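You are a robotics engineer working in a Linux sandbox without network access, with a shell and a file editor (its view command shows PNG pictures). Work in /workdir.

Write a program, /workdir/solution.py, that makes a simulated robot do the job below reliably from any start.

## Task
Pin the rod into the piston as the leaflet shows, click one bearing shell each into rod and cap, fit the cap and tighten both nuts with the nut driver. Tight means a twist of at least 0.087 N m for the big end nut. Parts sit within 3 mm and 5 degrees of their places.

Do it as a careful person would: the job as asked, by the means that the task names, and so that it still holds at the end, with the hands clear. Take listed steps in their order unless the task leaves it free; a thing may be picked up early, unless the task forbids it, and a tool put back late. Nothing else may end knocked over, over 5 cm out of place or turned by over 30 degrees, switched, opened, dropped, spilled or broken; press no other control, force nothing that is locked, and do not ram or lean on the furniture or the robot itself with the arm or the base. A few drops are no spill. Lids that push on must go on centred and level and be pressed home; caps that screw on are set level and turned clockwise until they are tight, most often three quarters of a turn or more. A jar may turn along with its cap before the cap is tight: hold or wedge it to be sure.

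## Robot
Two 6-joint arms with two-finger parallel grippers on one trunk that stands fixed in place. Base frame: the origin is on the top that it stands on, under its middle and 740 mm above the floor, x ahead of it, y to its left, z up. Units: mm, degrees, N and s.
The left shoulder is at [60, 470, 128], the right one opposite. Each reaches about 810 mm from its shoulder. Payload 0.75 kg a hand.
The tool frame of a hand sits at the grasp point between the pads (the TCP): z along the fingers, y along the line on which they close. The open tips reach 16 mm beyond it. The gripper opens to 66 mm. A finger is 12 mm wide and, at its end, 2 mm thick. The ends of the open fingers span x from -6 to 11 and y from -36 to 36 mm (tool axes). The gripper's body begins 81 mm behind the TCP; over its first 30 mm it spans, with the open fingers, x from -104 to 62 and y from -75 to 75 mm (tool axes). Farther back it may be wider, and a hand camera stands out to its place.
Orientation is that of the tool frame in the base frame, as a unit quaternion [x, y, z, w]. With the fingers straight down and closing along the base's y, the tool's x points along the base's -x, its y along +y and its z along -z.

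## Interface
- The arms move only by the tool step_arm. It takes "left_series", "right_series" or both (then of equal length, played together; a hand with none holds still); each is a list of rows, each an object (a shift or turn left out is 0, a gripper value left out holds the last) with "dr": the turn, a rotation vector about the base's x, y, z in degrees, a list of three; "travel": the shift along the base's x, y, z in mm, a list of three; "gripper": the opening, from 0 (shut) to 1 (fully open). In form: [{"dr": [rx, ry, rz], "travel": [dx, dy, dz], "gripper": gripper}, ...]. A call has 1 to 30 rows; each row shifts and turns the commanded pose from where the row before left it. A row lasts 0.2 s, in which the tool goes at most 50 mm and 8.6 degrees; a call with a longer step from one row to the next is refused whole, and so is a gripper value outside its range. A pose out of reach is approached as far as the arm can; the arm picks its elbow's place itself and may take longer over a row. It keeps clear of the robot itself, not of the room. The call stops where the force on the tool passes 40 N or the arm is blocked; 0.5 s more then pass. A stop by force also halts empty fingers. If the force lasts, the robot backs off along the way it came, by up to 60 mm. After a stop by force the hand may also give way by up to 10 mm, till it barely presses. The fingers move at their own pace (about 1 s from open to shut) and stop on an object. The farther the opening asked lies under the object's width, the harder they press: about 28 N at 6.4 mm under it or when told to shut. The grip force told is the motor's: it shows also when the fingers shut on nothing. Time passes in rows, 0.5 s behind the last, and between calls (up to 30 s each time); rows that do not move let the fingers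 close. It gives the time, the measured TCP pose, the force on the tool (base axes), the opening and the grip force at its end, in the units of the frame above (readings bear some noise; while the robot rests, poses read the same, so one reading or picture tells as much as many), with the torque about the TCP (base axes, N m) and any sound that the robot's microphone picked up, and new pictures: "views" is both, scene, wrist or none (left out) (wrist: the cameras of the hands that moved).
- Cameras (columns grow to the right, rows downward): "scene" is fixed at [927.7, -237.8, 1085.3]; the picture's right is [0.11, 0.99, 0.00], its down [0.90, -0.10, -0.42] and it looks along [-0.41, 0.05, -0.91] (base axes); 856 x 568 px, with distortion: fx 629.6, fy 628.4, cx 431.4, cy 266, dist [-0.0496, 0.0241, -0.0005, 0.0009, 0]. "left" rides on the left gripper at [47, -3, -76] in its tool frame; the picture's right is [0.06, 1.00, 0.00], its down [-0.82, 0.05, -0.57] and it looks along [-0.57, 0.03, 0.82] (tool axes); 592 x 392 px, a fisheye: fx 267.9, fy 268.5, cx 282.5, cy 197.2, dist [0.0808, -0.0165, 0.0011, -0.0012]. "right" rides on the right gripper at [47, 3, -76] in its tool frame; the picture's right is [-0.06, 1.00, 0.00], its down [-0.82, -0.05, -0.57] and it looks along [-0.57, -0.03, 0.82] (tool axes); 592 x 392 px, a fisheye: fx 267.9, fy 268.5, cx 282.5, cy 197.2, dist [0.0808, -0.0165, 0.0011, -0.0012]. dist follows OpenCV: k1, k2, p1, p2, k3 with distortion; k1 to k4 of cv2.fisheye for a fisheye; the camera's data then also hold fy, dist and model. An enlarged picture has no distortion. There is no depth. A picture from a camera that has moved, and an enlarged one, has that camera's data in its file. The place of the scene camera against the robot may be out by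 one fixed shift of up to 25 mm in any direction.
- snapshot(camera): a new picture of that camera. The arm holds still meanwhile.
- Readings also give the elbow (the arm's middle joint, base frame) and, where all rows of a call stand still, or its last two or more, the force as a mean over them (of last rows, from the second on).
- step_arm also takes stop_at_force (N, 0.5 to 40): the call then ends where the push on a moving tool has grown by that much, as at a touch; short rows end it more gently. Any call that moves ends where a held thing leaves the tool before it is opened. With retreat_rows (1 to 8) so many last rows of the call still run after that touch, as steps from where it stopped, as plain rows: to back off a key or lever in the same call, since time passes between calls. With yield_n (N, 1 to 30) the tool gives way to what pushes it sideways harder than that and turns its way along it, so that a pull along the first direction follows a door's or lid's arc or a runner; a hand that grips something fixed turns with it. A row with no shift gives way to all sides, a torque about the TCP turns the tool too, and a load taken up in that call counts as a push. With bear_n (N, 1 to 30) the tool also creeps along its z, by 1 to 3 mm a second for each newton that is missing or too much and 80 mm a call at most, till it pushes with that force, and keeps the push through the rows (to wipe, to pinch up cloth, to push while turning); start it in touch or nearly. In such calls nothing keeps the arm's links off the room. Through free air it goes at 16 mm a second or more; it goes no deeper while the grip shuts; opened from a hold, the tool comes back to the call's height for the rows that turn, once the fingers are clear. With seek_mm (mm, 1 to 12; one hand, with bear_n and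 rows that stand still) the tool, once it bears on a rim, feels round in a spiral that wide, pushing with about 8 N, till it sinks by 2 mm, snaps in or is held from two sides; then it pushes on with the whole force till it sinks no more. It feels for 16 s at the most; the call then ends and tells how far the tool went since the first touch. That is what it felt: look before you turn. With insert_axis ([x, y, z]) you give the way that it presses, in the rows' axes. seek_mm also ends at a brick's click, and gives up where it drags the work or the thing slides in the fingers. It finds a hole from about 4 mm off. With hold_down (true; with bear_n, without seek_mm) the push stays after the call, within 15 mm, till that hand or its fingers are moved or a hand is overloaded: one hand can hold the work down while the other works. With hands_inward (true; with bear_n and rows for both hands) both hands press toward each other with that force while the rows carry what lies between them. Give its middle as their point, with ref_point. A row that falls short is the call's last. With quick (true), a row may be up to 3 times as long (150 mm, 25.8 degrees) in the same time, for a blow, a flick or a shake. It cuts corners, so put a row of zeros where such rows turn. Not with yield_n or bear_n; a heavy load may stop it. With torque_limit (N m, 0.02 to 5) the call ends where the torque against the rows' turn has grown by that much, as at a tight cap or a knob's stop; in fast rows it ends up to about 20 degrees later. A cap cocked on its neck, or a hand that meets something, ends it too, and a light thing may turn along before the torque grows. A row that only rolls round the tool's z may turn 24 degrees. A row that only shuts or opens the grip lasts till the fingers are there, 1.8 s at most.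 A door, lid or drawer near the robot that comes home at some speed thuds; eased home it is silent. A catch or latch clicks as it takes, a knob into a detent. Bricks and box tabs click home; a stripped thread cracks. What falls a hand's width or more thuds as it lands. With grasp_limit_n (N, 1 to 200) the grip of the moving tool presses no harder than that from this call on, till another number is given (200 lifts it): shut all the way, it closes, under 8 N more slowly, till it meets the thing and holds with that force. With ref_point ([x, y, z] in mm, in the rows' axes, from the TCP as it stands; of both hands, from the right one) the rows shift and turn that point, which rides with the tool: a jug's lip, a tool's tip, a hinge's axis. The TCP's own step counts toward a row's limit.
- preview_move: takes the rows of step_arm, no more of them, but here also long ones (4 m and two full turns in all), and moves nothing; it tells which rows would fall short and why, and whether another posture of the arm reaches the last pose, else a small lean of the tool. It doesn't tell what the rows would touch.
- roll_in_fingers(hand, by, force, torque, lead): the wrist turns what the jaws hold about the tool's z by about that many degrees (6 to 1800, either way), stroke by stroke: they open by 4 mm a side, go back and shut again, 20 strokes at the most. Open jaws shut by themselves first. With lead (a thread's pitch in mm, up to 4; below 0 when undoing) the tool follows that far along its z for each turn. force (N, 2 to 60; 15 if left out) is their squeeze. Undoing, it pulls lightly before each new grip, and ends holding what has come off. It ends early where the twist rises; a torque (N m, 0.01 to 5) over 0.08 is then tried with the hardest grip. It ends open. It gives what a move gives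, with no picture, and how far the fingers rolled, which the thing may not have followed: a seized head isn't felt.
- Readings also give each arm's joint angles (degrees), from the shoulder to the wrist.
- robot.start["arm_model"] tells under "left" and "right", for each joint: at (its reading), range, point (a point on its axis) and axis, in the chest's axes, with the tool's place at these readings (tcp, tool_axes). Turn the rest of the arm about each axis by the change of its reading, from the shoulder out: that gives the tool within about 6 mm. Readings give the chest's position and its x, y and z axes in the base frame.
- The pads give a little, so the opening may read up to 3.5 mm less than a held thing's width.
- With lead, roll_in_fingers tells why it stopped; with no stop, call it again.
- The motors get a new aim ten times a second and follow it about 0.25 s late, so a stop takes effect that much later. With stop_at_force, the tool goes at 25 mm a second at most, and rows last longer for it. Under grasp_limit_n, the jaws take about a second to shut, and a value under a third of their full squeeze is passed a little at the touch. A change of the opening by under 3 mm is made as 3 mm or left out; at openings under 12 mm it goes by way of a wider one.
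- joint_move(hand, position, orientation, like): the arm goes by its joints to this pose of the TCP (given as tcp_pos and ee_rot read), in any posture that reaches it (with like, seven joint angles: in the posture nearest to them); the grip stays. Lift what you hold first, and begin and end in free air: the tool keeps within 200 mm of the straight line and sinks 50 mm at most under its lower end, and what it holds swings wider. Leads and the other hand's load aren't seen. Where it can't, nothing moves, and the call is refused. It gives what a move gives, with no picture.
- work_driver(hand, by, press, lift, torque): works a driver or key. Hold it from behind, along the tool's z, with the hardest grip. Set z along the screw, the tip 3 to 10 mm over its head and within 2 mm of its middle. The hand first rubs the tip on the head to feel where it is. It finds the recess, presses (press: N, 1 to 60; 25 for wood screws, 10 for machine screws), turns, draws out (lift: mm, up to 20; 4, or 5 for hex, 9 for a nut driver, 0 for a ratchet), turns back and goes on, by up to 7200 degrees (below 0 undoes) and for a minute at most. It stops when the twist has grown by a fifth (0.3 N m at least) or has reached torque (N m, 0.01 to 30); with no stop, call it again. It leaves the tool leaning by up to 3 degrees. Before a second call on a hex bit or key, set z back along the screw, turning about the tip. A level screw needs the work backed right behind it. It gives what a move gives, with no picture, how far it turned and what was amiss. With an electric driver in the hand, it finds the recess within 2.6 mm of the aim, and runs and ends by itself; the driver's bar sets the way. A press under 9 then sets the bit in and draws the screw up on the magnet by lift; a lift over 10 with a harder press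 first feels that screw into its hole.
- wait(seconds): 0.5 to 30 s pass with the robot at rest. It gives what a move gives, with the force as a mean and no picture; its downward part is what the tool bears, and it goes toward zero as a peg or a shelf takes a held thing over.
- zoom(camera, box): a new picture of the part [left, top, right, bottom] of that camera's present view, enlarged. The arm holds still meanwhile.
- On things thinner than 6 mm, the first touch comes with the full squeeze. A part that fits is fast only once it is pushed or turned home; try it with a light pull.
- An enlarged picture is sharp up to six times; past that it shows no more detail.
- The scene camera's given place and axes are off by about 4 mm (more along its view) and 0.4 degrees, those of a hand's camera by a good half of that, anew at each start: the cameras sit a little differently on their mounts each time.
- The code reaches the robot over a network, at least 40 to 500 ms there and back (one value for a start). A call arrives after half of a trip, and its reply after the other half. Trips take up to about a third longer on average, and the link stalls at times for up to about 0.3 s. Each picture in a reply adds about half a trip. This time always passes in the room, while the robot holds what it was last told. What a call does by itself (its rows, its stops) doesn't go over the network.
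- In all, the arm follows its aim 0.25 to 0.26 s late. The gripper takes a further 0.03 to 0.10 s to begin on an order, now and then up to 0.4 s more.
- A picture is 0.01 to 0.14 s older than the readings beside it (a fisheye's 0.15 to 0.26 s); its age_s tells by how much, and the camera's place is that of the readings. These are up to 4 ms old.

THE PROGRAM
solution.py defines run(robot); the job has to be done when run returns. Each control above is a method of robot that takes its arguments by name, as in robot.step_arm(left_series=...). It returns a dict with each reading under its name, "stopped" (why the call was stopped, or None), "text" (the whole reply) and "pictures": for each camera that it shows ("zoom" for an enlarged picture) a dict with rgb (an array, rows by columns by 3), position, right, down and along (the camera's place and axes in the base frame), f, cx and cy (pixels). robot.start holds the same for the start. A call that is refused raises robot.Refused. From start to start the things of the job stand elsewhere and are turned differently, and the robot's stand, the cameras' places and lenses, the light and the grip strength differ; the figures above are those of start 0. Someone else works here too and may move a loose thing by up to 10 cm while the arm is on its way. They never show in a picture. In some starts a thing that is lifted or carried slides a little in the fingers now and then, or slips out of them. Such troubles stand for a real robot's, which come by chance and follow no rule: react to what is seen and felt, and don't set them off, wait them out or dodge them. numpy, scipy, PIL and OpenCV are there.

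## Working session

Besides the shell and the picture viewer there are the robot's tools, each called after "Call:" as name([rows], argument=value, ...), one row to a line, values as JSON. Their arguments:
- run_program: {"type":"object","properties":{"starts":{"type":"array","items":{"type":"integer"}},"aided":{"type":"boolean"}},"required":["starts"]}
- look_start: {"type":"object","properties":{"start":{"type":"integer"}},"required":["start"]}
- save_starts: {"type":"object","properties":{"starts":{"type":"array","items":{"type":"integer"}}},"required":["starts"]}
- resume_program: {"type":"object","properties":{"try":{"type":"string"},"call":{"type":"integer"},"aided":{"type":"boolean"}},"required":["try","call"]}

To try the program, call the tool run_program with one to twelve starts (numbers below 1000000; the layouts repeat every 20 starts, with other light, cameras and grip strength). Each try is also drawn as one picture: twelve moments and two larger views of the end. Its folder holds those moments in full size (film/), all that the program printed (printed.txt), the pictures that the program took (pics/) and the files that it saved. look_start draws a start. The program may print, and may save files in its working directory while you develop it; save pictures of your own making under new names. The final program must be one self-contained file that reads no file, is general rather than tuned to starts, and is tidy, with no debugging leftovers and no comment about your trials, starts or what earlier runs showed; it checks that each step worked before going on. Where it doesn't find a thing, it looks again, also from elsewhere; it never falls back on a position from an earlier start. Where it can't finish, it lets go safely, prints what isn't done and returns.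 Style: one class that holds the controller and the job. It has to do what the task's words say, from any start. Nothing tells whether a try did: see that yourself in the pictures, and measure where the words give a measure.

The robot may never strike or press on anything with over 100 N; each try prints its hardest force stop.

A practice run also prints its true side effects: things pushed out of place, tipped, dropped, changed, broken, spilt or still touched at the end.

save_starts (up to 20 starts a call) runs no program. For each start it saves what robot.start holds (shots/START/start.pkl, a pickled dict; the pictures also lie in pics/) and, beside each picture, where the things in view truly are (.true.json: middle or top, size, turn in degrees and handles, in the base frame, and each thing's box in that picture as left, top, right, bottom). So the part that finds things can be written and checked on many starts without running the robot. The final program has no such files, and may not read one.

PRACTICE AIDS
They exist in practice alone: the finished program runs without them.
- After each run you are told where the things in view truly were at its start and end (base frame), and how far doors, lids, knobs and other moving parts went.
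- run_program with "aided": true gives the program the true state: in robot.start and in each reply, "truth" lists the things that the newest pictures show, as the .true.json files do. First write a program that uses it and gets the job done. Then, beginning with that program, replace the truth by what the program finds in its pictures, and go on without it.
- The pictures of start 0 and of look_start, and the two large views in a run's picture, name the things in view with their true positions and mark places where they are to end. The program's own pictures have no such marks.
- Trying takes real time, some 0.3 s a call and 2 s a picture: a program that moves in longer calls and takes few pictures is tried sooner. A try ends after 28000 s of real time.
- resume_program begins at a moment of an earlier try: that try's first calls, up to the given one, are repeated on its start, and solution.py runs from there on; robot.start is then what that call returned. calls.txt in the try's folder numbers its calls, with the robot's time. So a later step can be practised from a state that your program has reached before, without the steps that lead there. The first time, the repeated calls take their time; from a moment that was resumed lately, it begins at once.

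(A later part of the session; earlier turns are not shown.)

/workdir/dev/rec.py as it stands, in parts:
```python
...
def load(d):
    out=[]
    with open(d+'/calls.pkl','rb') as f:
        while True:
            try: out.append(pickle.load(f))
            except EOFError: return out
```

```bash
cd /workdir; cat src/f_steps.py src/g_leaflet.py dev/dv.py dev/off.py dev/x3.py build.py
```

```text
    # ------------------------------------------------------------ taking and handing on

    def grip_costs(self, side, name, grip, places, lift):
        """How awkward each grip is with the thing at each of the places, with the way to it and the lift off it."""
        own = obstacles([(np.eye(4), self.models[name].boxes)])
        poses = (np.array(places)[:, None] @ grip.poses).reshape(-1, 4, 4)
        cost = np.tile(short_of(clearance(grip.poses, hand_body(grip.gap), own, 2), 2, 0.6), len(places))
        for T, gap, want, weight in ((poses, grip.gap, 3, 1), (backed(poses, 40), grip.gap, 7, 0.6),
                                     (pose(lift) @ poses, grip.width, 5, 0.6)):
            near = cost < 60
            cost[near] += weight * self.strain(side, T[near], round(gap), [name], want)
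            cost[~near] += 20
        return cost.reshape(len(places), -1)

    def grasp(self, side, name, grip, T, force=200):
        """Comes up to a thing, looks at it and shuts the fingers on it; T is the tool's pose in the thing's frame."""
        self.travel(side, backed(self.where(name) @ T, 40), gap=grip.gap)
        if not self.look([side], [name]):
            raise Unfinished(f"the {name} is not where it was")
        self.move(side, backed(self.where(name) @ T, 16))
        self.look([side], [name])
        goal = self.where(name) @ T
        self.settle(side, goal, goal[:3, 2], 0.8)
        if abs(self.fingers(side, 0, force) - grip.width + 1.5) > 2.8:
            raise Unfinished(f"the fingers missed the {name}")
        pads = pose(PAD - grip.depth * Z)
        slip = twist_of(inv(goal @ pads) @ self.things[side].pose @ pads) * [1, 0, 1, 0.5, 1, 0]
        held = inv(T @ pads @ pose(*slip.reshape(2, 3)) @ inv(pads))
        self.put(name, held, np.zeros((6, 6)), side)
        self.loosened(name, grip.depth)
        self.reweigh(side, name)

    def reweigh(self, side, name):
        """Notes that the arm will sag differently now that it has taken or left a thing."""
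        arm = self.arms[side]
        arm.friction_doubt = arm.friction_doubt + FRICTION_DOUBT

    def loosened(self, name, depth, scale=1.0):
        """Notes that a held thing may have shifted between the pads."""
        C = carried(inv(pose(PAD - depth * Z)) @ self.things[name].pose)
        self.unsettle(name, C @ spread((0.7, 0.2, 0.7), (1.2, 2.5, 0.8)) @ C.T * scale ** 2)

    def let_go(self, side, name, gap, doubt):
        """Opens the fingers and backs away from a thing."""
        if self.holder(name) == side:
            self.put(name, self.where(name), doubt)
        self.fingers(side, gap)
        self.reweigh(side, name)
        self.move(side, backed(self.things[side].pose, 35))

    def tool_for(self, name, T):
        """The pose of the tool that brings a held thing to this pose."""
        return T @ inv(self.where(name)) @ self.things[self.holder(name)].pose

    def hand_over(self, name, first, grip, costs, lean):
        """Passes a thing to the other hand, in the air; the thing leans by no more than about so many degrees."""
        giver, dice = self.holder(name), np.random.default_rng(0)
        taker, held = OTHER[giver], inv(self.things[name].pose)
        costs = costs + clash(first, held[None], grip, grip.poses)[0]
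        best = None
        for k in np.argsort(costs)[:4]:
            places = (spin(2, dice.uniform(0, 360, 1500)) @ spin(1, dice.uniform(0, lean, 1500))
                      @ spin(2, dice.uniform(0, 360, 1500)))
            places[:, :3, 3] = dice.uniform((330, -120, 260), (520, 120, 430), (1500, 3))
            places = self.arms[giver].base @ places
            ends = [(giver, places @ held), (taker, places @ grip.poses[k]), (taker, backed(places @ grip.poses[k], 40))]
            cost = sum(short_of(joint_room(self.posture(side, T)), 25, 10) for side, T in ends)
            cost += np.linalg.norm((self.posture(giver, ends[0][1]) - self.arms[giver].posture) * LEVERS, axis=1) / 700
            good = np.argsort(cost)[:40]
            cost = costs[k] + cost[good] + sum(self.strain(side, T[good], 66, [name]) for side, T in ends)
            if best is None or cost.min() < best[0]:
                best = cost.min(), k, places[good[cost.argmin()]]
        _, k, place = best
        self.travel(giver, place @ held, margin=25)
        self.bear(giver)
        self.grasp(taker, name, grip, grip.poses[k])
        self.let_go(giver, name, first.gap, None)
        self.park(giver)
        return k

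    def choose(self, name, grip, lift, places, before, relay=None):
        """The easiest way to get a thing to one of the places: the hand and grip that take it, and what placing costs.

        It is lifted by lift and comes to its place from the shift before; a relay grip passes it to the other hand.
        """
        here = [self.where(name)]
        placing = {side: self.grip_costs(side, name, grip, places, before) for side in SIDES}
        choices = []
        for side in SIDES:
            cost = self.grip_costs(side, name, grip, here, lift)[0] + placing[side].min(0)
            choices.append(Record(cost=cost.min(), side=side, grip=grip, number=cost.argmin(), placing=placing[side]))
            if relay is not None:
                taking, giving = self.grip_costs(side, name, relay, here, lift)[0], placing[OTHER[side]].min(0)
                i, j = np.argsort(taking)[:24], np.argsort(giving)[:24]
                cost = (taking[i, None] + giving[j] + clash(relay, relay.poses[i], grip, grip.poses[j])).min(1)
                choices.append(Record(cost=cost.min() + 5, side=side, grip=relay, number=i[cost.argmin()],
                                      placing=placing[OTHER[side]]))
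        self.choices = choices
        return min(choices, key=lambda choice: choice.cost)

    def fetch(self, name, grip, lift, places, before, relay=None, lean=10):
        """Gets a thing into a hand that can bring it to one of the places; returns the hand and the place's number."""
        choice = self.choose(name, grip, lift, places, before, relay)
        if choice.cost > 60:
            raise Unfinished(f"no hand can bring the {name} to its place")
        side, k = choice.side, choice.number
        self.park(OTHER[side])
        self.grasp(side, name, choice.grip, choice.grip.poses[k])
        for share in (0.4, 0.6):
            self.move(side, pose(share * np.array(lift)) @ self.things[side].pose, None if share > 0.5 else 0 * Z)
        self.look([side], [name])
        if choice.grip is relay:
            side = OTHER[side]
            k = self.hand_over(name, relay, grip, choice.placing.min(0), lean)
            self.look([side], [name])
        return side, choice.placing[:, k].argmin()

    def bring(self, name, T, way, points, tolerance=0.5):
        """Settles a held thing at a pose, so that these points of it lie true across the way."""
        return self.settle(self.holder(name), self.tool_for(name, T), way, tolerance, apply(self.things[name].pose, points))

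    def advance(self, name, T, way, force=0):
        """Moves a held thing straight on to a pose; returns how far it stayed behind along the way."""
        self.move(self.holder(name), self.tool_for(name, T), force * way)
        return (T - self.where(name))[:3, 3] @ way

    # ------------------------------------------------------------ the steps of the leaflet

    def set_rod(self):
        """Stands the rod in the piston, its small end between the bosses."""
        shank = grips(21.5, 30, [(0, 0, z) for z in (-56, -63, -70)], range(45, 86, 5), (0, 180))
        ring = grips(20, 32, [(0, 0, -33)], range(0, 61, 5), (90, -90), depth=4)
        seat = self.where("piston") @ pose((PIN_HEIGHT + ROD_LENGTH) * Z)
        side, seat = self.fetch("rod", shank, [seat, seat @ spin(2, 180)], 42 * Z, ring)
        self.travel(side, self.tool_for("rod", pose(44 * Z) @ seat))
        return side, seat
"""dev wrapper: logging, checkpoints, overlays"""
import pickle, time, os, glob
from tools import *
from rec import Rec
import core
np.set_printoptions(precision=2,suppress=True,linewidth=200)
def describe(T):
    z=T[:3,2]; return 'tilt %.0f head %.0f'%(np.degrees(np.arccos(-z[2])),np.degrees(np.arctan2(z[1],z[0])))+' x '+str(T[:3,0])+' at '+str(T[:3,3].round(0))
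class Dev(PistonJob):
    overlays=True
    def log(s,*a):
        with open('log.txt','a') as f: print(f'[{s.robot.n-1} t{getattr(s,"t",0):.0f}]',*a,file=f)
    def take_in(s,r):
        s.t=r['t']; s.reply=r
        if r.get('stopped'): s.log('STOP',r['stopped'])
        return super().take_in(r)
    def recognise(s,views,names,marks=('board',),**o):
        before={n:s.things[n].pose for n in s.things}; t=time.process_time()
        ok=super().recognise(views,names,marks,**o); f=s.last_fit
        s.log('look',[v.carrier for v in views],'ok' if ok else 'FAIL',{n:(round(a,2),b) for n,(a,b) in f.match.items()},f'{time.process_time()-t:.1f}s')
        for k,n in enumerate(f.poses):
            if n!='scene camera' and np.abs(f.twists[6*k:6*k+6]).max()>0.25: s.log('     ',n,f.twists[6*k:6*k+6])
        if s.overlays:
            th={n:Record(**vars(t)) for n,t in s.things.items()}
            for n in f.poses: th[n].pose=f.poses[n]
            for v in views:
                order=[*names,*marks]; order+=[n for n in th if th[n].shape is not None and n not in order]
                B=[(th[n].shape if n in (*names,*marks) else blind(th[n].shape),world_pose(th,n)) for n in order]
                im=np.concatenate([v.picture['rgb'],overlay(v.picture,world_pose(th,v.carrier),B,1,6)],1)
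                Image.fromarray(im).save(f'look_{s.robot.n-1:04d}_{v.carrier.split()[0]}.jpg',quality=88)
        return ok
    def settle(s,side,goal,*a,**o):
        n=s.robot.n; m=super().settle(side,goal,*a,**o); s.log('settle',side,f'{m:.2f} in {s.robot.n-n}'); return m
    def fingers(s,side,gap,*a,**o):
        g=super().fingers(side,gap,*a,**o); s.log('fingers',side,gap,'->',g,'force',s.reply[side+'_gripper_force']); return g
    def move(s,side,goal,push=None):
        a=s.arms[side]; aim=s.posture(side,goal); moves=aim-a.posture
        r=super().move(side,goal,push)
        with open('moves.pkl','ab') as f: pickle.dump(dict(n=s.robot.n-1,side=side,aim=aim,moves=moves,push=push,cmd=posture_for(side,a.command),q=a.posture,bias=a.bias,play=a.play,held=[n for n in PARTS if n in s.things and s.holder(n)==side]),f)
        return r
    def choose(s,name,*a,**o):
        t=time.process_time(); c=super().choose(name,*a,**o)
        s.log('choose',name,[(x.side[0],round(float(x.cost),1)) for x in s.choices],describe(s.where(name)@c.grip.poses[c.number]),f'{time.process_time()-t:.1f}s'); return c
    def save(s,tag):
        d={k:v for k,v in vars(s).items() if k not in('robot','reply','models','last_fit','choices')}
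        pickle.dump(d,open(f'ck_{tag}.pkl','wb')); print('checkpoint',tag,'call',s.robot.n-1,f't {s.t:.0f}'); s.log('checkpoint',tag)
    def off(s,side,goal): return twist_of(inv(goal)@s.things[side].pose)
    def shot(s,camera,points=None,tag=''):
        v=s.view(camera,points); Image.fromarray(v.picture['rgb']).save(f'shot_{s.robot.n-1:04d}_{camera}{tag}.jpg',quality=90); return v
def begin(robot,ck=None):
    robot=Rec(robot); J=Dev(robot)
    if ck:
        d=pickle.load(open(ck,'rb')); vars(J).update(d)
        robot.n=int([l for l in open(os.path.dirname(ck)+'/log.txt') if 'checkpoint '+os.path.basename(ck)[3:-4] in l][0][1:].split()[0])+1
        for a in J.arms.values():
            if np.shape(getattr(a,'friction_doubt',0))!=(12,12): a.friction_doubt=FRICTION_DOUBT; a.bias=a.bias*0; a.play=a.play*0
        for n in J.things:
            if n in J.models: J.things[n].shape=J.models[n].shape
    return J
"""offline job from a checkpoint or a saved start"""
from dv import *
class Fake:
    n=0
    class Refused(Exception): pass
    def __init__(s,start): s.start=start
    def snapshot(s,camera): return s.start
def fresh(start):
    os.chdir('/tmp'); J=Dev(Fake(pickle.load(open(f'/workdir/shots/{start}/start.pkl','rb')))); J.log=lambda *a:print(*a); return J
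def offline(ck,start=0):
    J=fresh(start); vars(J).update(pickle.load(open(ck,'rb')))
    for a in J.arms.values():
        if np.shape(getattr(a,'friction_doubt',0))!=(12,12): a.friction_doubt=FRICTION_DOUBT
    for n in J.things:
        if n in J.models: J.things[n].shape=J.models[n].shape
    return J
def layout(k):
    """surveyed and parked"""
    f=f'/workdir/dev/cache/lay{k}.pkl'
    if not os.path.exists(f):
        J=fresh(k); J.survey(); os.makedirs('/workdir/dev/cache',exist_ok=True)
        pickle.dump((J.things['leaflet'].pose,J.things['scene camera'].pose,J.arms['left'].base),open(f,'wb'))
    J=fresh(k); L,C,B=pickle.load(open(f,'rb'))
    J.things['leaflet']=Record(pose=L,parent=None,shape=J.models['leaflet'].shape); J.put('scene camera',C,spread(1,0.1))
    B=inv(BOARD[k])
    for side in SIDES: J.arms[side].base=B; J.note_posture(side,PARKING[side].copy())
    return J
def why(J,side,T,gap,name):
    a=J.arms[side]; B=J.surroundings(side,(OTHER[side],name)); q=J.posture(side,T)
    r=np.minimum(q-JOINT_RANGE[:,0],JOINT_RANGE[:,1]-q)
    return 'room %.0f(j%d) hand %.1f arm %.0f'%(r.min(),r.argmin(),clearance(T[None],hand_body(gap),B,30)[0],arm_clearance(side,q+a.offsets,a.base,B,60)[0])
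from dv import *
def run(robot):
    J=begin(robot); J.survey()
    for side in SIDES: J.find_mount(side,robot.start['pictures'][side])
    for side in SIDES: J.park(side)
    for side in SIDES:
        J.calibrate(side); a=J.arms[side]; J.log(side,'offsets',a.offsets,'base',twist_of(inv(a.base)),'cam',J.things[side+' camera'].pose[:3,3])
        J.park(side)
    J.save('cal')
    try:
        side,seat=J.set_rod(); J.look([side,'scene'],['rod','piston']); J.save('hover')
    finally: J.log([(round(c[0],1),c[1],c[2].width,c[3]) for c in J.choices])
"""python build.py [final | SCRIPT]: concatenates src into dev/core.py; solution.py is the final file or a dev stub"""
import sys,glob
src=''.join(open(f).read() for f in sorted(glob.glob('/workdir/src/*.py')))
open('/workdir/dev/core.py','w').write(src)
if len(sys.argv)>1:
    open('/workdir/solution.py','w').write(src if sys.argv[1]=='final' else "import sys; sys.path.insert(0,'/workdir/dev')\n"+open(f'/workdir/dev/{sys.argv[1]}.py').read())
```

View /workdir/runs/026_start0/look_0133_left.jpg

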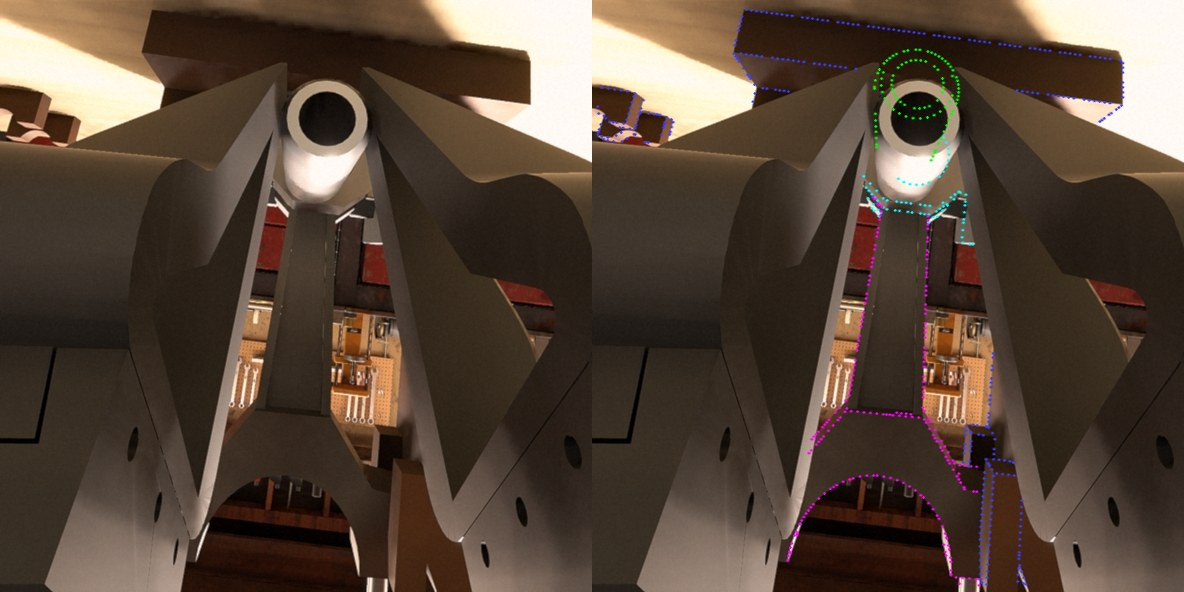

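View /workdir/runs/026_start0/look_0133_scene.jpg

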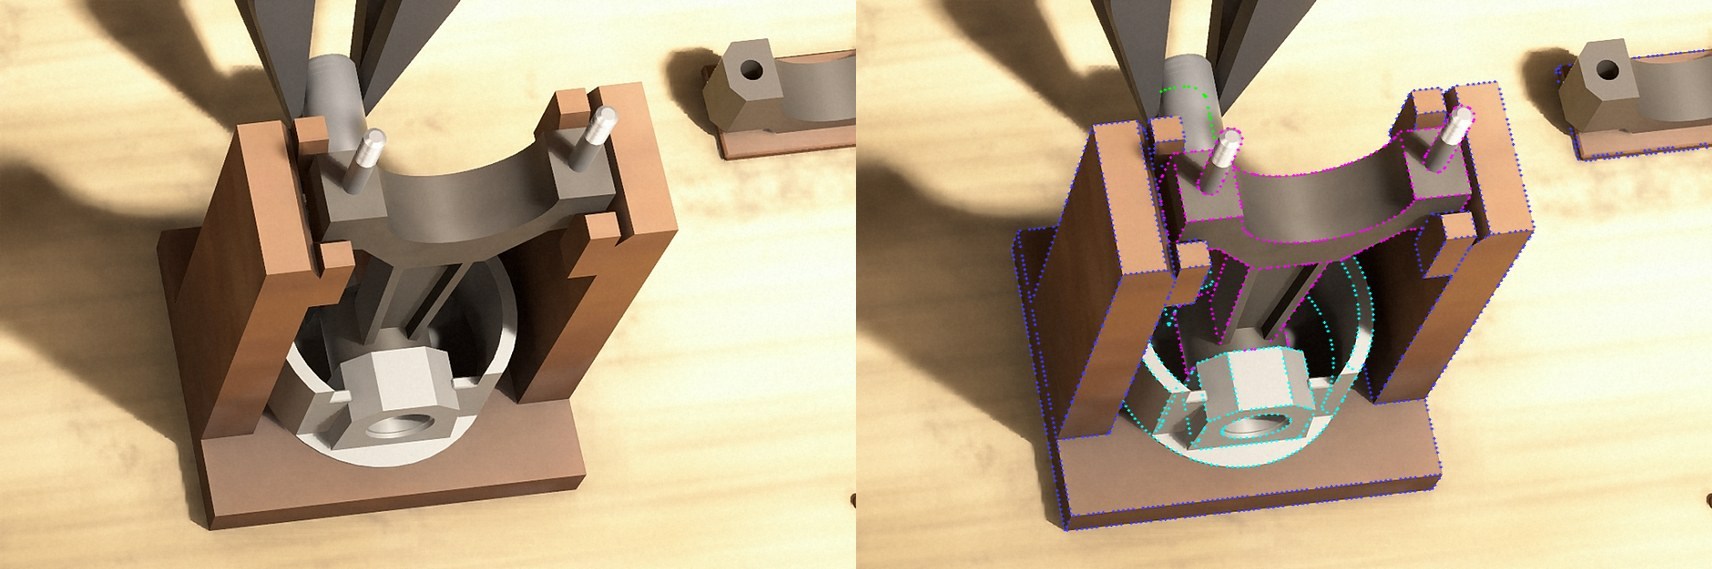

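```bash
cd /workdir; ls runs/022_start0 | tail -30; tail -40 runs/022_start0/log.txt; for r in 023 024 025; do echo == $r; cat runs/${r}_start0/log.txt | cut -c1-200 | head -40; done
```

```text
calls.pkl
calls.txt
ck_in.pkl
ck_mouth.pkl
film
film.png
log.txt
look_0073_right.jpg
look_0075_right.jpg
look_0088_right.jpg
look_0092_left.jpg
look_0094_left.jpg
look_0104_left.jpg
look_0107_left.jpg
look_0107_scene.jpg
look_0112_left.jpg
look_0112_scene.jpg
look_0126_left.jpg
look_0126_scene.jpg
moves.pkl
pics
printed.txt
solution.py
[70 t113] choose pin [('l', 22568.1), ('l', 22591.9), ('r', 22802.1), ('r', 5.3)] tilt 22 head 26 x [-0.94  0.06 -0.34] at [  61. -152.   47.] 2.6s
[73 t128] look ['right camera'] ok {'pin': (0.92, 191), 'board': (0.99, 126)} 0.1s
[73 t128]       right [-0.56  0.72  0.29 -0.07  0.02 -0.13]
[75 t130] look ['right camera'] ok {'pin': (0.92, 191), 'board': (0.92, 108)} 0.1s
[75 t130]       right [-0.37 -0.01 -0.64 -0.    0.03  0.01]
[84 t141] settle right 1.28 in 9
[85 t142] fingers right 0 -> 16.8 force 27.7
[88 t145] look ['right camera'] ok {'pin': (0.91, 185), 'board': (0.77, 84)} 0.1s
[88 t145]       pin [ 1.25  0.    0.55  0.08 -0.1   0.01]
[88 t145]       right [ 0.61 -0.05  0.17 -0.05  0.06 -0.07]
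[92 t157] look ['left camera'] ok {'pin': (0.97, 186)} 0.1s
[92 t157]       right [-0.22 -0.04  0.41 -0.01  0.03  0.02]
[92 t157]       left [-0.31 -0.33 -0.02  0.06 -0.04 -0.01]
[94 t159] look ['left camera'] ok {'pin': (0.95, 186)} 0.0s
[94 t159]       left [ 0.16  0.32  0.11 -0.   -0.   -0.1 ]
[99 t167] settle left 0.41 in 5
[100 t169] fingers left 0 -> 16.8 force 28.4
[101 t170] fingers right 25 -> 24.8 force 0.0
[104 t176] look ['left camera'] ok {'pin': (0.94, 197)} 0.1s
[104 t176]       pin [-1.29  0.2  -0.1  -0.28 -0.05 -0.08]
[104 t176] tilt 41 head -6 x [-0.76 -0.06 -0.64] at [-44.   1.  58.]
[105 t181] 70 front [-43.32   1.69  -2.05] back [-99.32   1.61  -1.77] F [0.5 0.9 1.8]
[107 t181] look ['left camera', 'scene camera'] ok {'piston': (0.74, 443), 'board': (0.92, 1001), 'pin': (0.9, 238)} 0.6s
[107 t181]       left [ 0.31 -0.04  1.   -0.13  0.01  0.05]
[107 t181] look front [-42.87   1.64  -3.19] back [-98.86   1.49  -2.88] F [0.5 0.9 1.8]
[110 t186] settle left 0.45 in 3
[110 t186] 61 front [-33.39  -0.4    0.15] back [-89.39  -0.35   0.14] F [-6.3  9.5  0.9]
[112 t186] look ['left camera', 'scene camera'] ok {'piston': (0.77, 429), 'board': (0.91, 1039), 'pin': (0.89, 213)} 0.1s
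[112 t186]       left [-0.52 -0.25 -0.16  0.04 -0.07 -0.07]
[112 t186] look front [-33.09  -0.62   0.65] back [-89.09  -0.64   0.67] F [-6.3  9.5  0.9]
[122 t199] settle left 0.71 in 10
[122 t199] 58 front [-30.    -0.63   0.32] back [-86.    -0.53   0.23] F [-5.3  9.5 -0.8]
[122 t199] checkpoint mouth
[123 t200] -53 front [-28.68  -3.26  -0.41] back [-84.68  -2.99  -0.3 ] F [-8.4  8.3  1.3]
[124 t202] -46 front [-28.    -7.25  -2.72] back [-84.    -6.78  -2.25] F [-12.8  12.4   0.3]
[126 t202] look ['left camera', 'scene camera'] FAIL {'piston': (0.44, 228), 'board': (0.91, 1030), 'pin': (0.86, 198)} 0.4s
[126 t202] look front [-28.    -7.25  -2.72] back [-84.    -6.78  -2.25] F [-12.8  12.4   0.3]
[126 t202] checkpoint in
== 023
[123 t209] STOP stopped in row 1 (left hand): it sank and bears again, or is held from two sides; the commanded pose is now the measured one
[123 t209] t: 208.7
left_tcp_pos: [488.4, 6.4, 58.5]
left_ee_rot: [-0.018, 0.934, -0.074, 0.348]
left_ft_force: [-1.4, 1.6, -0.2]
left_mean force: [-13.77, 8.77, 0.4]
left_moment: [-0.13, -0.05, -0.09]
left_finger_gap: 16.6
left_gripper_force: 28.0
left_joint angles: [55.8, 42.8, 0.0, 66.7, -40.7, 46.1, 80.6]
left_elbow: [199.0, 265.0, 308.0]
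right_tcp_pos: [303.3, -357.6, 335.6]
right_ee_rot: [-0.213, 0.973, 0.017, 0.084]
right_ft_force: [1.8, -0.2, 1.5]
right_mean force: [1.79, 1.19, 0.75]
right_moment: [-0.1, 0.15, -0.02]
right_finger_gap: 24.8
right_gripper_force: 0.1
right_joint angles: [24.9, -20.2, 0.0, 90.3, -0.2, 100.2, 0.2]
right_elbow: [17.0, -490.0, 430.0]
left joints allow a turn about the tool's z of: [250.0, -90.0]
the left tool went since the first touch: [15.3, -7.9, -1.8]
chest position: [-0.2, -0.1, 128.3]
chest axes: [[1.0, 0.0, 0.0], [0.0, 1.0, 0.0], [0.0, 0.0, 1.0]]
stopped in row 1 (left hand): it sank and bears again, or is held from two sides; the commanded pose is now the measured one
[123 t209] seek front [ -6.64 -17.1   -6.26] back [-62.55 -14.26  -4.93] F [-1.4  1.6 -0.2]
[125 t209] look ['left camera', 'scene camera'] FAIL {'piston': (0.24, 119), 'rod': (0.22, 179), 'pin': (0.13, 18), 'board': (0.12, 154)} 0.8s
[125 t209]       pin [-0.19 -0.07  0.07  0.    0.01 -0.48]
[125 t209]       left [ 0.32 -0.02  0.14  0.    0.06 -0.02]
[125 t209]       piston [ 0.45  0.1   0.02 -0.   -0.   -0.78]
[125 t209]       rod [ 0.75  0.84 -0.48 -0.27  0.13 -0.32]
[125 t209] look front [ -6.64 -17.1   -6.26] back [-62.55 -14.26  -4.93] F [-1.4  1.6 -0.2]
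[125 t209] piston [ 0.05 -0.08  0.02 -0.04  0.03 -0.14] rod [ 0.85 -1.4  45.25]
[126 t218] STOP stopped in row 1 (left hand): it sank and bears again, or is held from two sides; the commanded pose is now the measured one
[126 t218] t: 217.9
left_tcp_pos: [497.9, -6.1, 57.4]
left_ee_rot: [0.0, 0.938, -0.085, 0.336]
left_ft_force: [-4.8, 9.5, -0.1]
left_mean force: [-12.96, 8.98, 0.27]
left_moment: [-0.16, -0.14, -0.17]
== 024
== 025
[21 t48] there is no free way for the left arm
[23 t52] look ['left camera'] ok {'board': (0.89, 108), 'cap': (0.9, 125)} 0.0s
[23 t52]       left [ 1.62  0.61  0.34 -0.2   0.51  0.12]
[25 t55] touch [0.03 0.3  0.72]
[27 t58] [-0. -0. -8.] moved [ 0.13 -0.06 -0.06] F [-4.67, 1.48, 14.87] M [0.14, 0.18, 0.18] dq [-0.06  0.04  0.02  0.18  0.02 -0.22] dc [ 0.01  0.35  0.17 -0.27 -0.11 -0.  ]
[29 t60] [ -0.  -0. -16.] moved [ 0.31 -0.21 -0.07] F [-7.03, 4.81, 19.31] M [0.01, 0.0, -0.12] dq [-0.04  0.02  0.05  0.23 -0.09 -0.23] dc [ 0.01  0.69  0.34 -0.55 -0.21 -0.  ]
[31 t63] [ -0.  -0. -24.] moved [ 0.28 -0.26 -0.12] F [-4.53, 0.28, 24.01] M [0.21, 0.22, 0.2] dq [-0.06  0.02  0.08  0.27 -0.11 -0.45] dc [ 0.02  1.04  0.51 -0.82 -0.32 -0.  ]
[33 t65] [  1.85   3.55 -24.  ] moved [ 0.31 -0.14 -0.13] F [-6.82, 2.57, 22.57] M [0.04, 0.05, 0.01] dq [-0.06  0.05  0.05  0.28 -0.06 -0.15] dc [ 0.39  1.06  0.56 -0.68 -0.18  0.02]
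[35 t68] [  3.7    7.09 -24.  ] moved [ 0.3  -0.15 -0.14] F [-5.37, -0.01, 22.49] M [0.11, 0.05, 0.08] dq [-0.07  0.05  0.06  0.31 -0.07 -0.11] dc [ 0.76  1.07  0.61 -0.54 -0.04  0.04]
[37 t70] [ -1.85  -3.55 -24.  ] moved [ 0.36 -0.17 -0.09] F [-6.37, 6.3, 21.82] M [0.2, 0.14, 0.21] dq [-0.01  0.07 -0.05  0.09 -0.01  0.06] dc [-0.35  1.02  0.46 -0.96 -0.46 -0.02]
[39 t73] [-0. -0. -8.] moved [ 0.35 -0.2  -0.01] F [-4.8, 2.9, 14.06] M [-0.11, 0.11, 0.04] dq [-0.06  0.05  0.01  0.24 -0.01 -0.41] dc [ 0.01  0.35  0.17 -0.27 -0.11 -0.  ]
[43 t82] look ['left camera'] ok {'board': (0.86, 88)} 0.1s
[43 t82]       left [-0.8   0.31 -0.14 -0.07 -0.06 -0.03]
[45 t85] touch [-0.41  0.44  0.79]
[47 t88] [-0. -0. -8.] moved [ 0.05 -0.   -0.12] F [-5.72, 4.28, 19.08] M [0.04, 0.06, 0.07] dq [ 0.08  0.08  0.01 -0.13  0.05  0.11] dc [ 0.02  0.25  0.13  0.29 -0.15 -0.  ]
[49 t90] [ -0.  -0. -16.] moved [ 0.05 -0.   -0.12] F [-5.89, 3.17, 22.85] M [0.1, -0.07, 0.07] dq [ 0.08  0.08  0.01 -0.13  0.05  0.11] dc [ 0.03  0.49  0.27  0.57 -0.31 -0.  ]
[51 t93] [ -0.  -0. -24.] moved [ 0.07 -0.05 -0.19] F [-0.25, 5.54, 28.1] M [-0.18, 0.3, -0.21] dq [ 0.08  0.09  0.02 -0.18  0.03  0.13] dc [ 0.05  0.74  0.4   0.86 -0.46 -0.  ]
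[53 t96] [  1.54   3.69 -24.  ] moved [ 0.07 -0.05 -0.19] F [-5.48, 3.43, 30.69] M [-0.03, 0.12, -0.02] dq [ 0.08  0.09  0.02 -0.18  0.03  0.13] dc [ 0.31  0.71  0.33  0.99 -0.59  0.01]
[55 t98] [  3.08   7.38 -24.  ] moved [ 0.14  0.1  -0.21] F [-8.96, 1.26, 29.57] M [-0.01, -0.06, 0.19] dq [ 0.11  0.07  0.05 -0.2  -0.02  0.08] dc [ 0.57  0.68  0.26  1.13 -0.72  0.02]
[57 t101] [ -1.54  -3.69 -24.  ] moved [ 0.08 -0.03 -0.19] F [-3.42, 4.46, 26.26] M [-0.08, 0.01, 0.09] dq [ 0.09  0.09  0.03 -0.2   0.02  0.02] dc [-0.22  0.76  0.47  0.72 -0.33 -0.01]
[59 t103] [-0. -0. -8.] moved [ 0.08 -0.03 -0.19] F [-3.7, 5.27, 23.0] M [0.04, 0.17, -0.06] dq [ 0.09  0.09  0.03 -0.2   0.02  0.02] dc [ 0.02  0.25  0.13  0.29 -0.15 -0.  ]
[63 t115] look ['left camera'] ok {'board': (0.89, 279), 'cap': (0.68, 26), 'piston': (0.93, 56)} 0.0s
[63 t115]       left [ 0.26 -0.65  0.08  0.12 -0.06 -0.23]
[65 t118] touch [ 2.77 -0.74  5.76]
[67 t121] [-0. -0. -8.] moved [ 2.88  0.39 -0.12] F [4.67, -1.22, 13.22] M [0.27, 0.88, -0.11] dq [-0.01  0.21  0.    0.92 -1.01 -1.49] dc [-0.02  0.54  0.31  0.04  0.23  0.  ]
[69 t124] [ -0.  -0. -16.] moved [ 2.58  0.73 -0.51] F [2.84, 0.61, 16.87] M [0.12, 0.92, 0.01] dq [ 0.02  0.21 -0.01  0.94 -0.83 -2.17] dc [-0.05  1.09  0.62  0.07  0.47  0.  ]
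[71 t126] [ -0.  -0. -24.] moved [ 2.13  0.86 -1.14] F [1.43, 1.16, 20.36] M [0.02, 1.03, 0.13] dq [ 0.09  0.25 -0.    0.21 -0.66 -2.1 ] dc [-0.07  1.63  0.92  0.11  0.7   0.  ]
[73 t129] [  2.26   3.3  -24.  ] moved [ 2.37  1.13 -1.29] F [3.31, -1.18, 20.33] M [0.14, 1.06, 0.13] dq [ 0.13  0.27 -0.01  0.19 -0.67 -2.13] dc [0.47 1.63 0.93 0.2  0.66 0.01]
[75 t131] [  4.51   6.61 -24.  ] moved [ 2.61  1.65 -1.42] F [1.84, -1.74, 19.92] M [0.17, 0.93, 0.19] dq [ 0.2   0.28 -0.02  0.02 -0.62 -2.1 ] dc [1.02 1.64 0.93 0.29 0.61 0.02]
[77 t134] [ -2.26  -3.3  -24.  ] moved [ 2.86  1.75 -1.42] F [3.56, 1.62, 20.16] M [0.04, 1.06, 0.06] dq [ 0.2   0.3  -0.07  0.29 -0.61 -2.43] dc [-0.61  1.62  0.92  0.02  0.75 -0.01]
[79 t137] [-0. -0. -8.] moved [ 3.11  1.51 -1.08] F [3.8, -0.87, 12.45] M [0.05, 0.68, 0.03] dq [ 0.21  0.3  -0.06 -0.   -0.71 -1.41] dc [-0.02  0.54  0.31  0.04  0.23  0.  ]cat: runs/024_start0/log.txt: No such file or directory
```

```bash
cd /workdir; ls runs/026_start0/film runs/026_start0/pics; tail -15 runs/026_start0/calls.txt | cut -c1-260; cat runs/026_start0/printed.txt
```

```text
runs/026_start0/film:
00_196s.png
01_196s.png
02_196s.png
03_206s.png
04_206s.png
05_206s.png
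06_206s.png
07_206s.png
08_206s.png
09_209s.png
10_209s.png
11_209s.png

runs/026_start0/pics:
164_zoom.json
164_zoom.png
165_zoom.json
165_zoom.png
119 195.8 s joint_move
120 197.0 s joint_move
121 198.2 s joint_move
122 196.8 s joint_move
123 197.9 s joint_move
124 199.1 s joint_move
125 200.2 s joint_move
126 201.4 s joint_move
127 202.6 s joint_move
128 203.8 s joint_move
129 205.0 s joint_move
130 206.2 s joint_move
131 207.3 s joint_move
132 207.7 s zoom
133 208.3 s zoom
checkpoint in call 133 t 207
```

View /workdir/runs/026_start0/film.png

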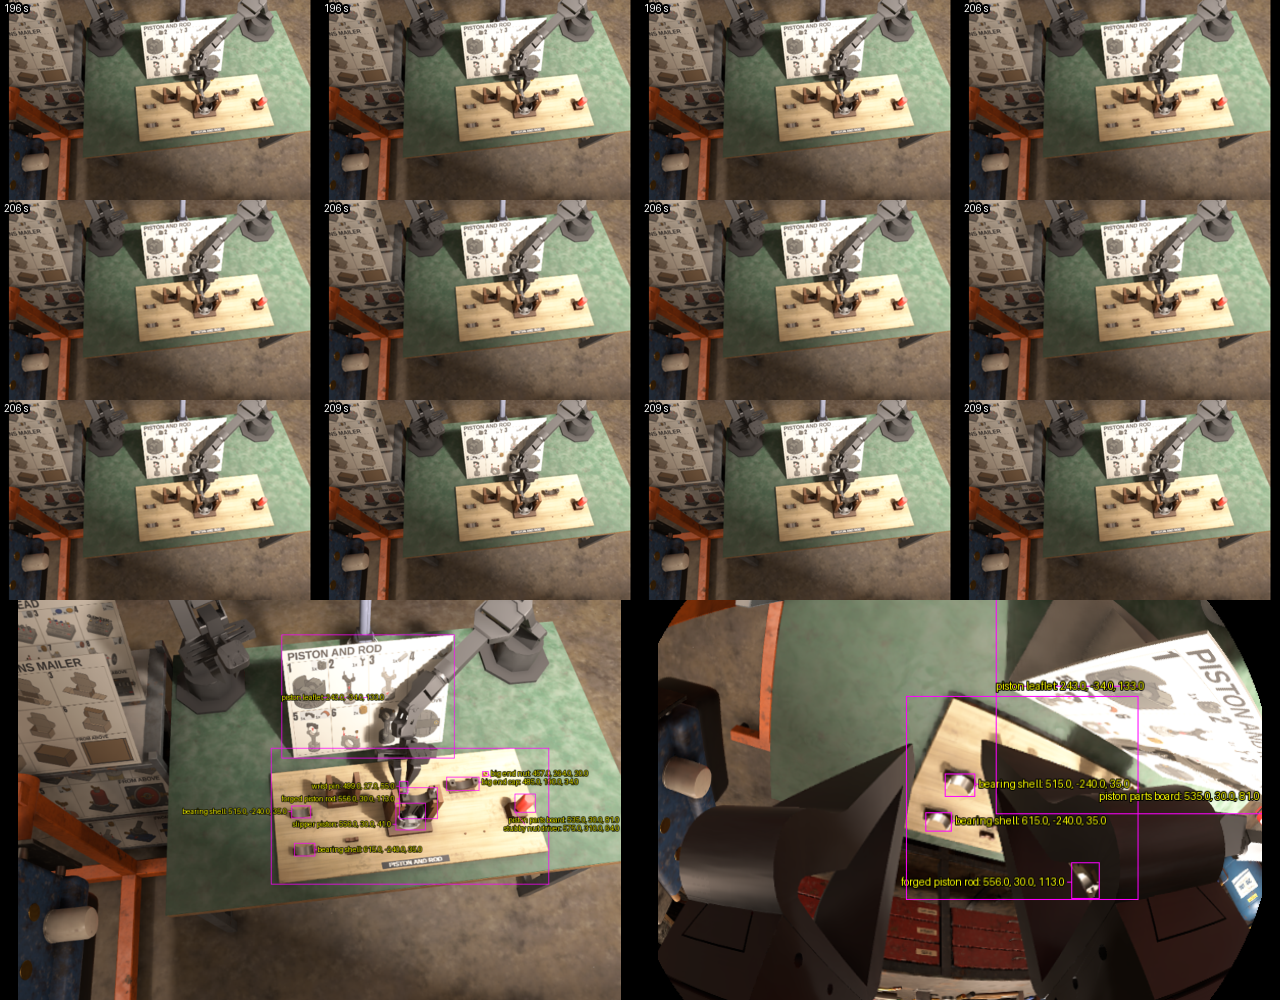

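```bash
cd /workdir; cat dev/rec.py; python - <<'E'
import pickle
for run in ('026',):
    f=open(f'runs/{run}_start0/calls.pkl','rb')
    while True:
        try: c=pickle.load(f)
        except EOFError: break
        r=c[-1] if isinstance(c,tuple) else c
        try: print(c[0] if isinstance(c,tuple) else c.keys(), r.get('left_finger_gap'), r.get('left_gripper_force'), r.get('left_tcp_pos'), r.get('text','')[-120:].replace('\n','|'))
        except Exception as e: print(e, type(c), len(c))
E
```

```text
import pickle, time
class Rec:
    """dev only: records calls and replies"""
    def __init__(s, robot):
        s.r=robot; s.start=robot.start; s.Refused=robot.Refused; s.f=open('calls.pkl','wb'); s.n=0
        s.put('start',{},robot.start,0)
    def put(s,name,kw,r,dt):
        q=dict(r); q['pictures']={c:{k:v for k,v in p.items() if k!='rgb'} for c,p in r.get('pictures',{}).items()}
        pickle.dump((s.n,name,kw,q,dt),s.f); s.f.flush(); s.n+=1
    def __getattr__(s,name):
        def f(**kw):
            t=time.time()
            r=getattr(s.r,name)(**kw); s.put(name,kw,r,time.time()-t); return r
        return f
def load(d):
    out=[]
    with open(d+'/calls.pkl','rb') as f:
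        while True:
            try: out.append(pickle.load(f))
            except EOFError: return out
'int' object has no attribute 'get' <class 'tuple'> 5
'float' object has no attribute 'get' <class 'tuple'> 5
'float' object has no attribute 'get' <class 'tuple'> 5
'float' object has no attribute 'get' <class 'tuple'> 5
'float' object has no attribute 'get' <class 'tuple'> 5
'float' object has no attribute 'get' <class 'tuple'> 5
'float' object has no attribute 'get' <class 'tuple'> 5
'float' object has no attribute 'get' <class 'tuple'> 5
'float' object has no attribute 'get' <class 'tuple'> 5
'float' object has no attribute 'get' <class 'tuple'> 5
'float' object has no attribute 'get' <class 'tuple'> 5
'float' object has no attribute 'get' <class 'tuple'> 5
```

```bash
cd /workdir/dev; cat > calls.py <<'E'
"""python calls.py RUN side [a b]: per-call readings"""
import sys,glob; from rec import load
d=glob.glob(f'/workdir/runs/{sys.argv[1]}_*')[0]; s=sys.argv[2]
a,b=(int(sys.argv[3]),int(sys.argv[4])) if len(sys.argv)>3 else (0,1e9)
for n,name,kw,r,dt in load(d):
    if a<=n<=b and s+'_tcp_pos' in r: print(n,name[:6],r['t'],r[s+'_tcp_pos'],'gap',r[s+'_finger_gap'],r[s+'_gripper_force'],'F',r[s+'_ft_force'],'M',r[s+'_moment'],r['stopped'] or '', [l for l in r['text'].split('\n') if 'sound' in l or 'hear' in l])
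E
python calls.py 026 left; python calls.py 022 left 100 126
```

```text
0 start 196.8 [464.7, 19.8, 63.9] gap 16.6 28.3 F [-6.4, 9.4, 0.3] M [-0.1, -0.07, -0.18]  []
123 joint_ 197.9 [460.4, 21.7, 61.1] gap 16.6 28.5 F [6.7, -12.2, -0.2] M [0.2, 0.1, 0.2]  []
124 joint_ 199.1 [463.2, 22.0, 62.5] gap 16.6 28.5 F [-6.3, 10.0, -0.1] M [-0.09, -0.07, -0.16]  []
125 joint_ 200.2 [461.5, 20.7, 62.9] gap 16.6 27.9 F [7.4, -12.6, 0.0] M [0.12, 0.1, 0.2]  []
126 joint_ 201.4 [463.9, 21.8, 63.2] gap 16.6 27.3 F [-6.0, 9.8, -0.2] M [-0.06, -0.07, -0.14]  []
127 joint_ 202.6 [470.5, 20.2, 63.1] gap 16.6 28.2 F [-6.1, 9.7, 0.4] M [-0.16, -0.06, -0.17]  []
128 joint_ 203.8 [472.9, 16.7, 62.1] gap 16.6 27.6 F [-8.6, 11.5, 0.4] M [-0.12, -0.1, -0.16]  []
129 joint_ 205.0 [473.1, 16.7, 62.2] gap 16.6 28.0 F [2.5, -8.9, -0.5] M [0.04, 0.22, 0.18]  []
130 joint_ 206.2 [473.1, 16.8, 62.5] gap 16.6 28.2 F [-0.7, -5.2, -0.7] M [-0.06, 0.07, 0.0]  []
131 joint_ 207.3 [473.3, 16.8, 62.8] gap 16.6 28.0 F [-1.6, -7.6, 0.6] M [-0.04, 0.21, 0.16]  []
100 step_a 168.6 [352.0, -57.1, 353.7] gap 16.8 28.4 F [-3.6, 5.6, -0.7] M [0.29, 0.01, -0.12]  []
101 step_a 170.1 [352.0, -57.3, 353.8] gap 16.8 27.9 F [-3.4, 5.3, 0.2] M [0.25, 0.02, -0.16]  []
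102 joint_ 171.4 [352.1, -57.4, 353.8] gap 16.8 28.7 F [-3.7, 4.4, 0.1] M [0.25, 0.04, -0.07]  []
103 step_a 176.3 [351.9, -57.6, 353.6] gap 16.8 27.7 F [-2.6, 3.7, -0.3] M [0.19, 0.01, -0.14]  []
105 step_a 180.9 [451.9, 21.2, 61.3] gap 16.8 27.8 F [0.5, 0.9, 1.8] M [-0.23, 0.08, -0.14]  []
108 joint_ 183.9 [462.6, 20.9, 62.7] gap 16.8 28.1 F [-5.7, 9.9, 0.6] M [-0.11, -0.07, -0.2]  []
109 joint_ 185.1 [458.9, 19.9, 62.6] gap 16.8 28.0 F [6.5, -12.2, -0.2] M [0.17, 0.18, 0.24]  []
110 joint_ 186.2 [461.3, 19.5, 64.3] gap 16.8 28.1 F [-6.3, 9.5, 0.9] M [-0.16, -0.1, -0.22]  []
113 joint_ 188.8 [462.8, 19.3, 64.7] gap 16.8 28.4 F [-3.3, 6.0, 1.3] M [0.12, 0.14, 0.24]  []
114 joint_ 190.0 [464.1, 19.4, 64.0] gap 16.8 27.4 F [-5.7, 10.2, -0.7] M [-0.13, -0.04, -0.22]  []
115 joint_ 191.1 [461.9, 19.4, 63.1] gap 16.8 27.5 F [7.3, -12.5, 0.0] M [0.17, 0.1, 0.23]  []
116 joint_ 192.3 [464.5, 20.9, 63.5] gap 16.8 28.1 F [-4.8, 9.8, 0.5] M [-0.19, -0.07, -0.15]  []
117 joint_ 193.5 [461.5, 20.2, 63.7] gap 16.8 28.3 F [6.9, -12.1, 0.3] M [0.02, 0.07, 0.05]  []
118 joint_ 194.7 [464.9, 20.7, 62.8] gap 16.8 27.7 F [-5.7, 9.5, 0.2] M [0.24, -0.05, 0.16]  []
119 joint_ 195.8 [461.7, 20.1, 63.5] gap 16.8 27.7 F [6.9, -12.2, 0.9] M [-0.1, 0.1, 0.01]  []
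120 joint_ 197.0 [464.6, 19.4, 64.3] gap 16.8 27.8 F [-6.8, 10.3, 0.6] M [-0.13, -0.13, -0.17]  []
121 joint_ 198.2 [461.9, 18.6, 63.8] gap 16.8 28.1 F [6.5, -11.6, -1.4] M [0.16, 0.16, 0.2]  []
122 joint_ 199.3 [464.5, 19.5, 63.8] gap 16.8 28.2 F [-5.3, 9.5, -0.8] M [-0.14, -0.09, -0.16]  []
123 joint_ 200.5 [465.9, 17.1, 63.3] gap 16.8 27.9 F [-8.4, 8.3, 1.3] M [0.1, -0.1, 0.07]  []
124 joint_ 201.6 [466.7, 13.4, 61.3] gap 16.8 28.0 F [-12.8, 12.4, 0.3] M [0.1, -0.04, 0.16]  []
```

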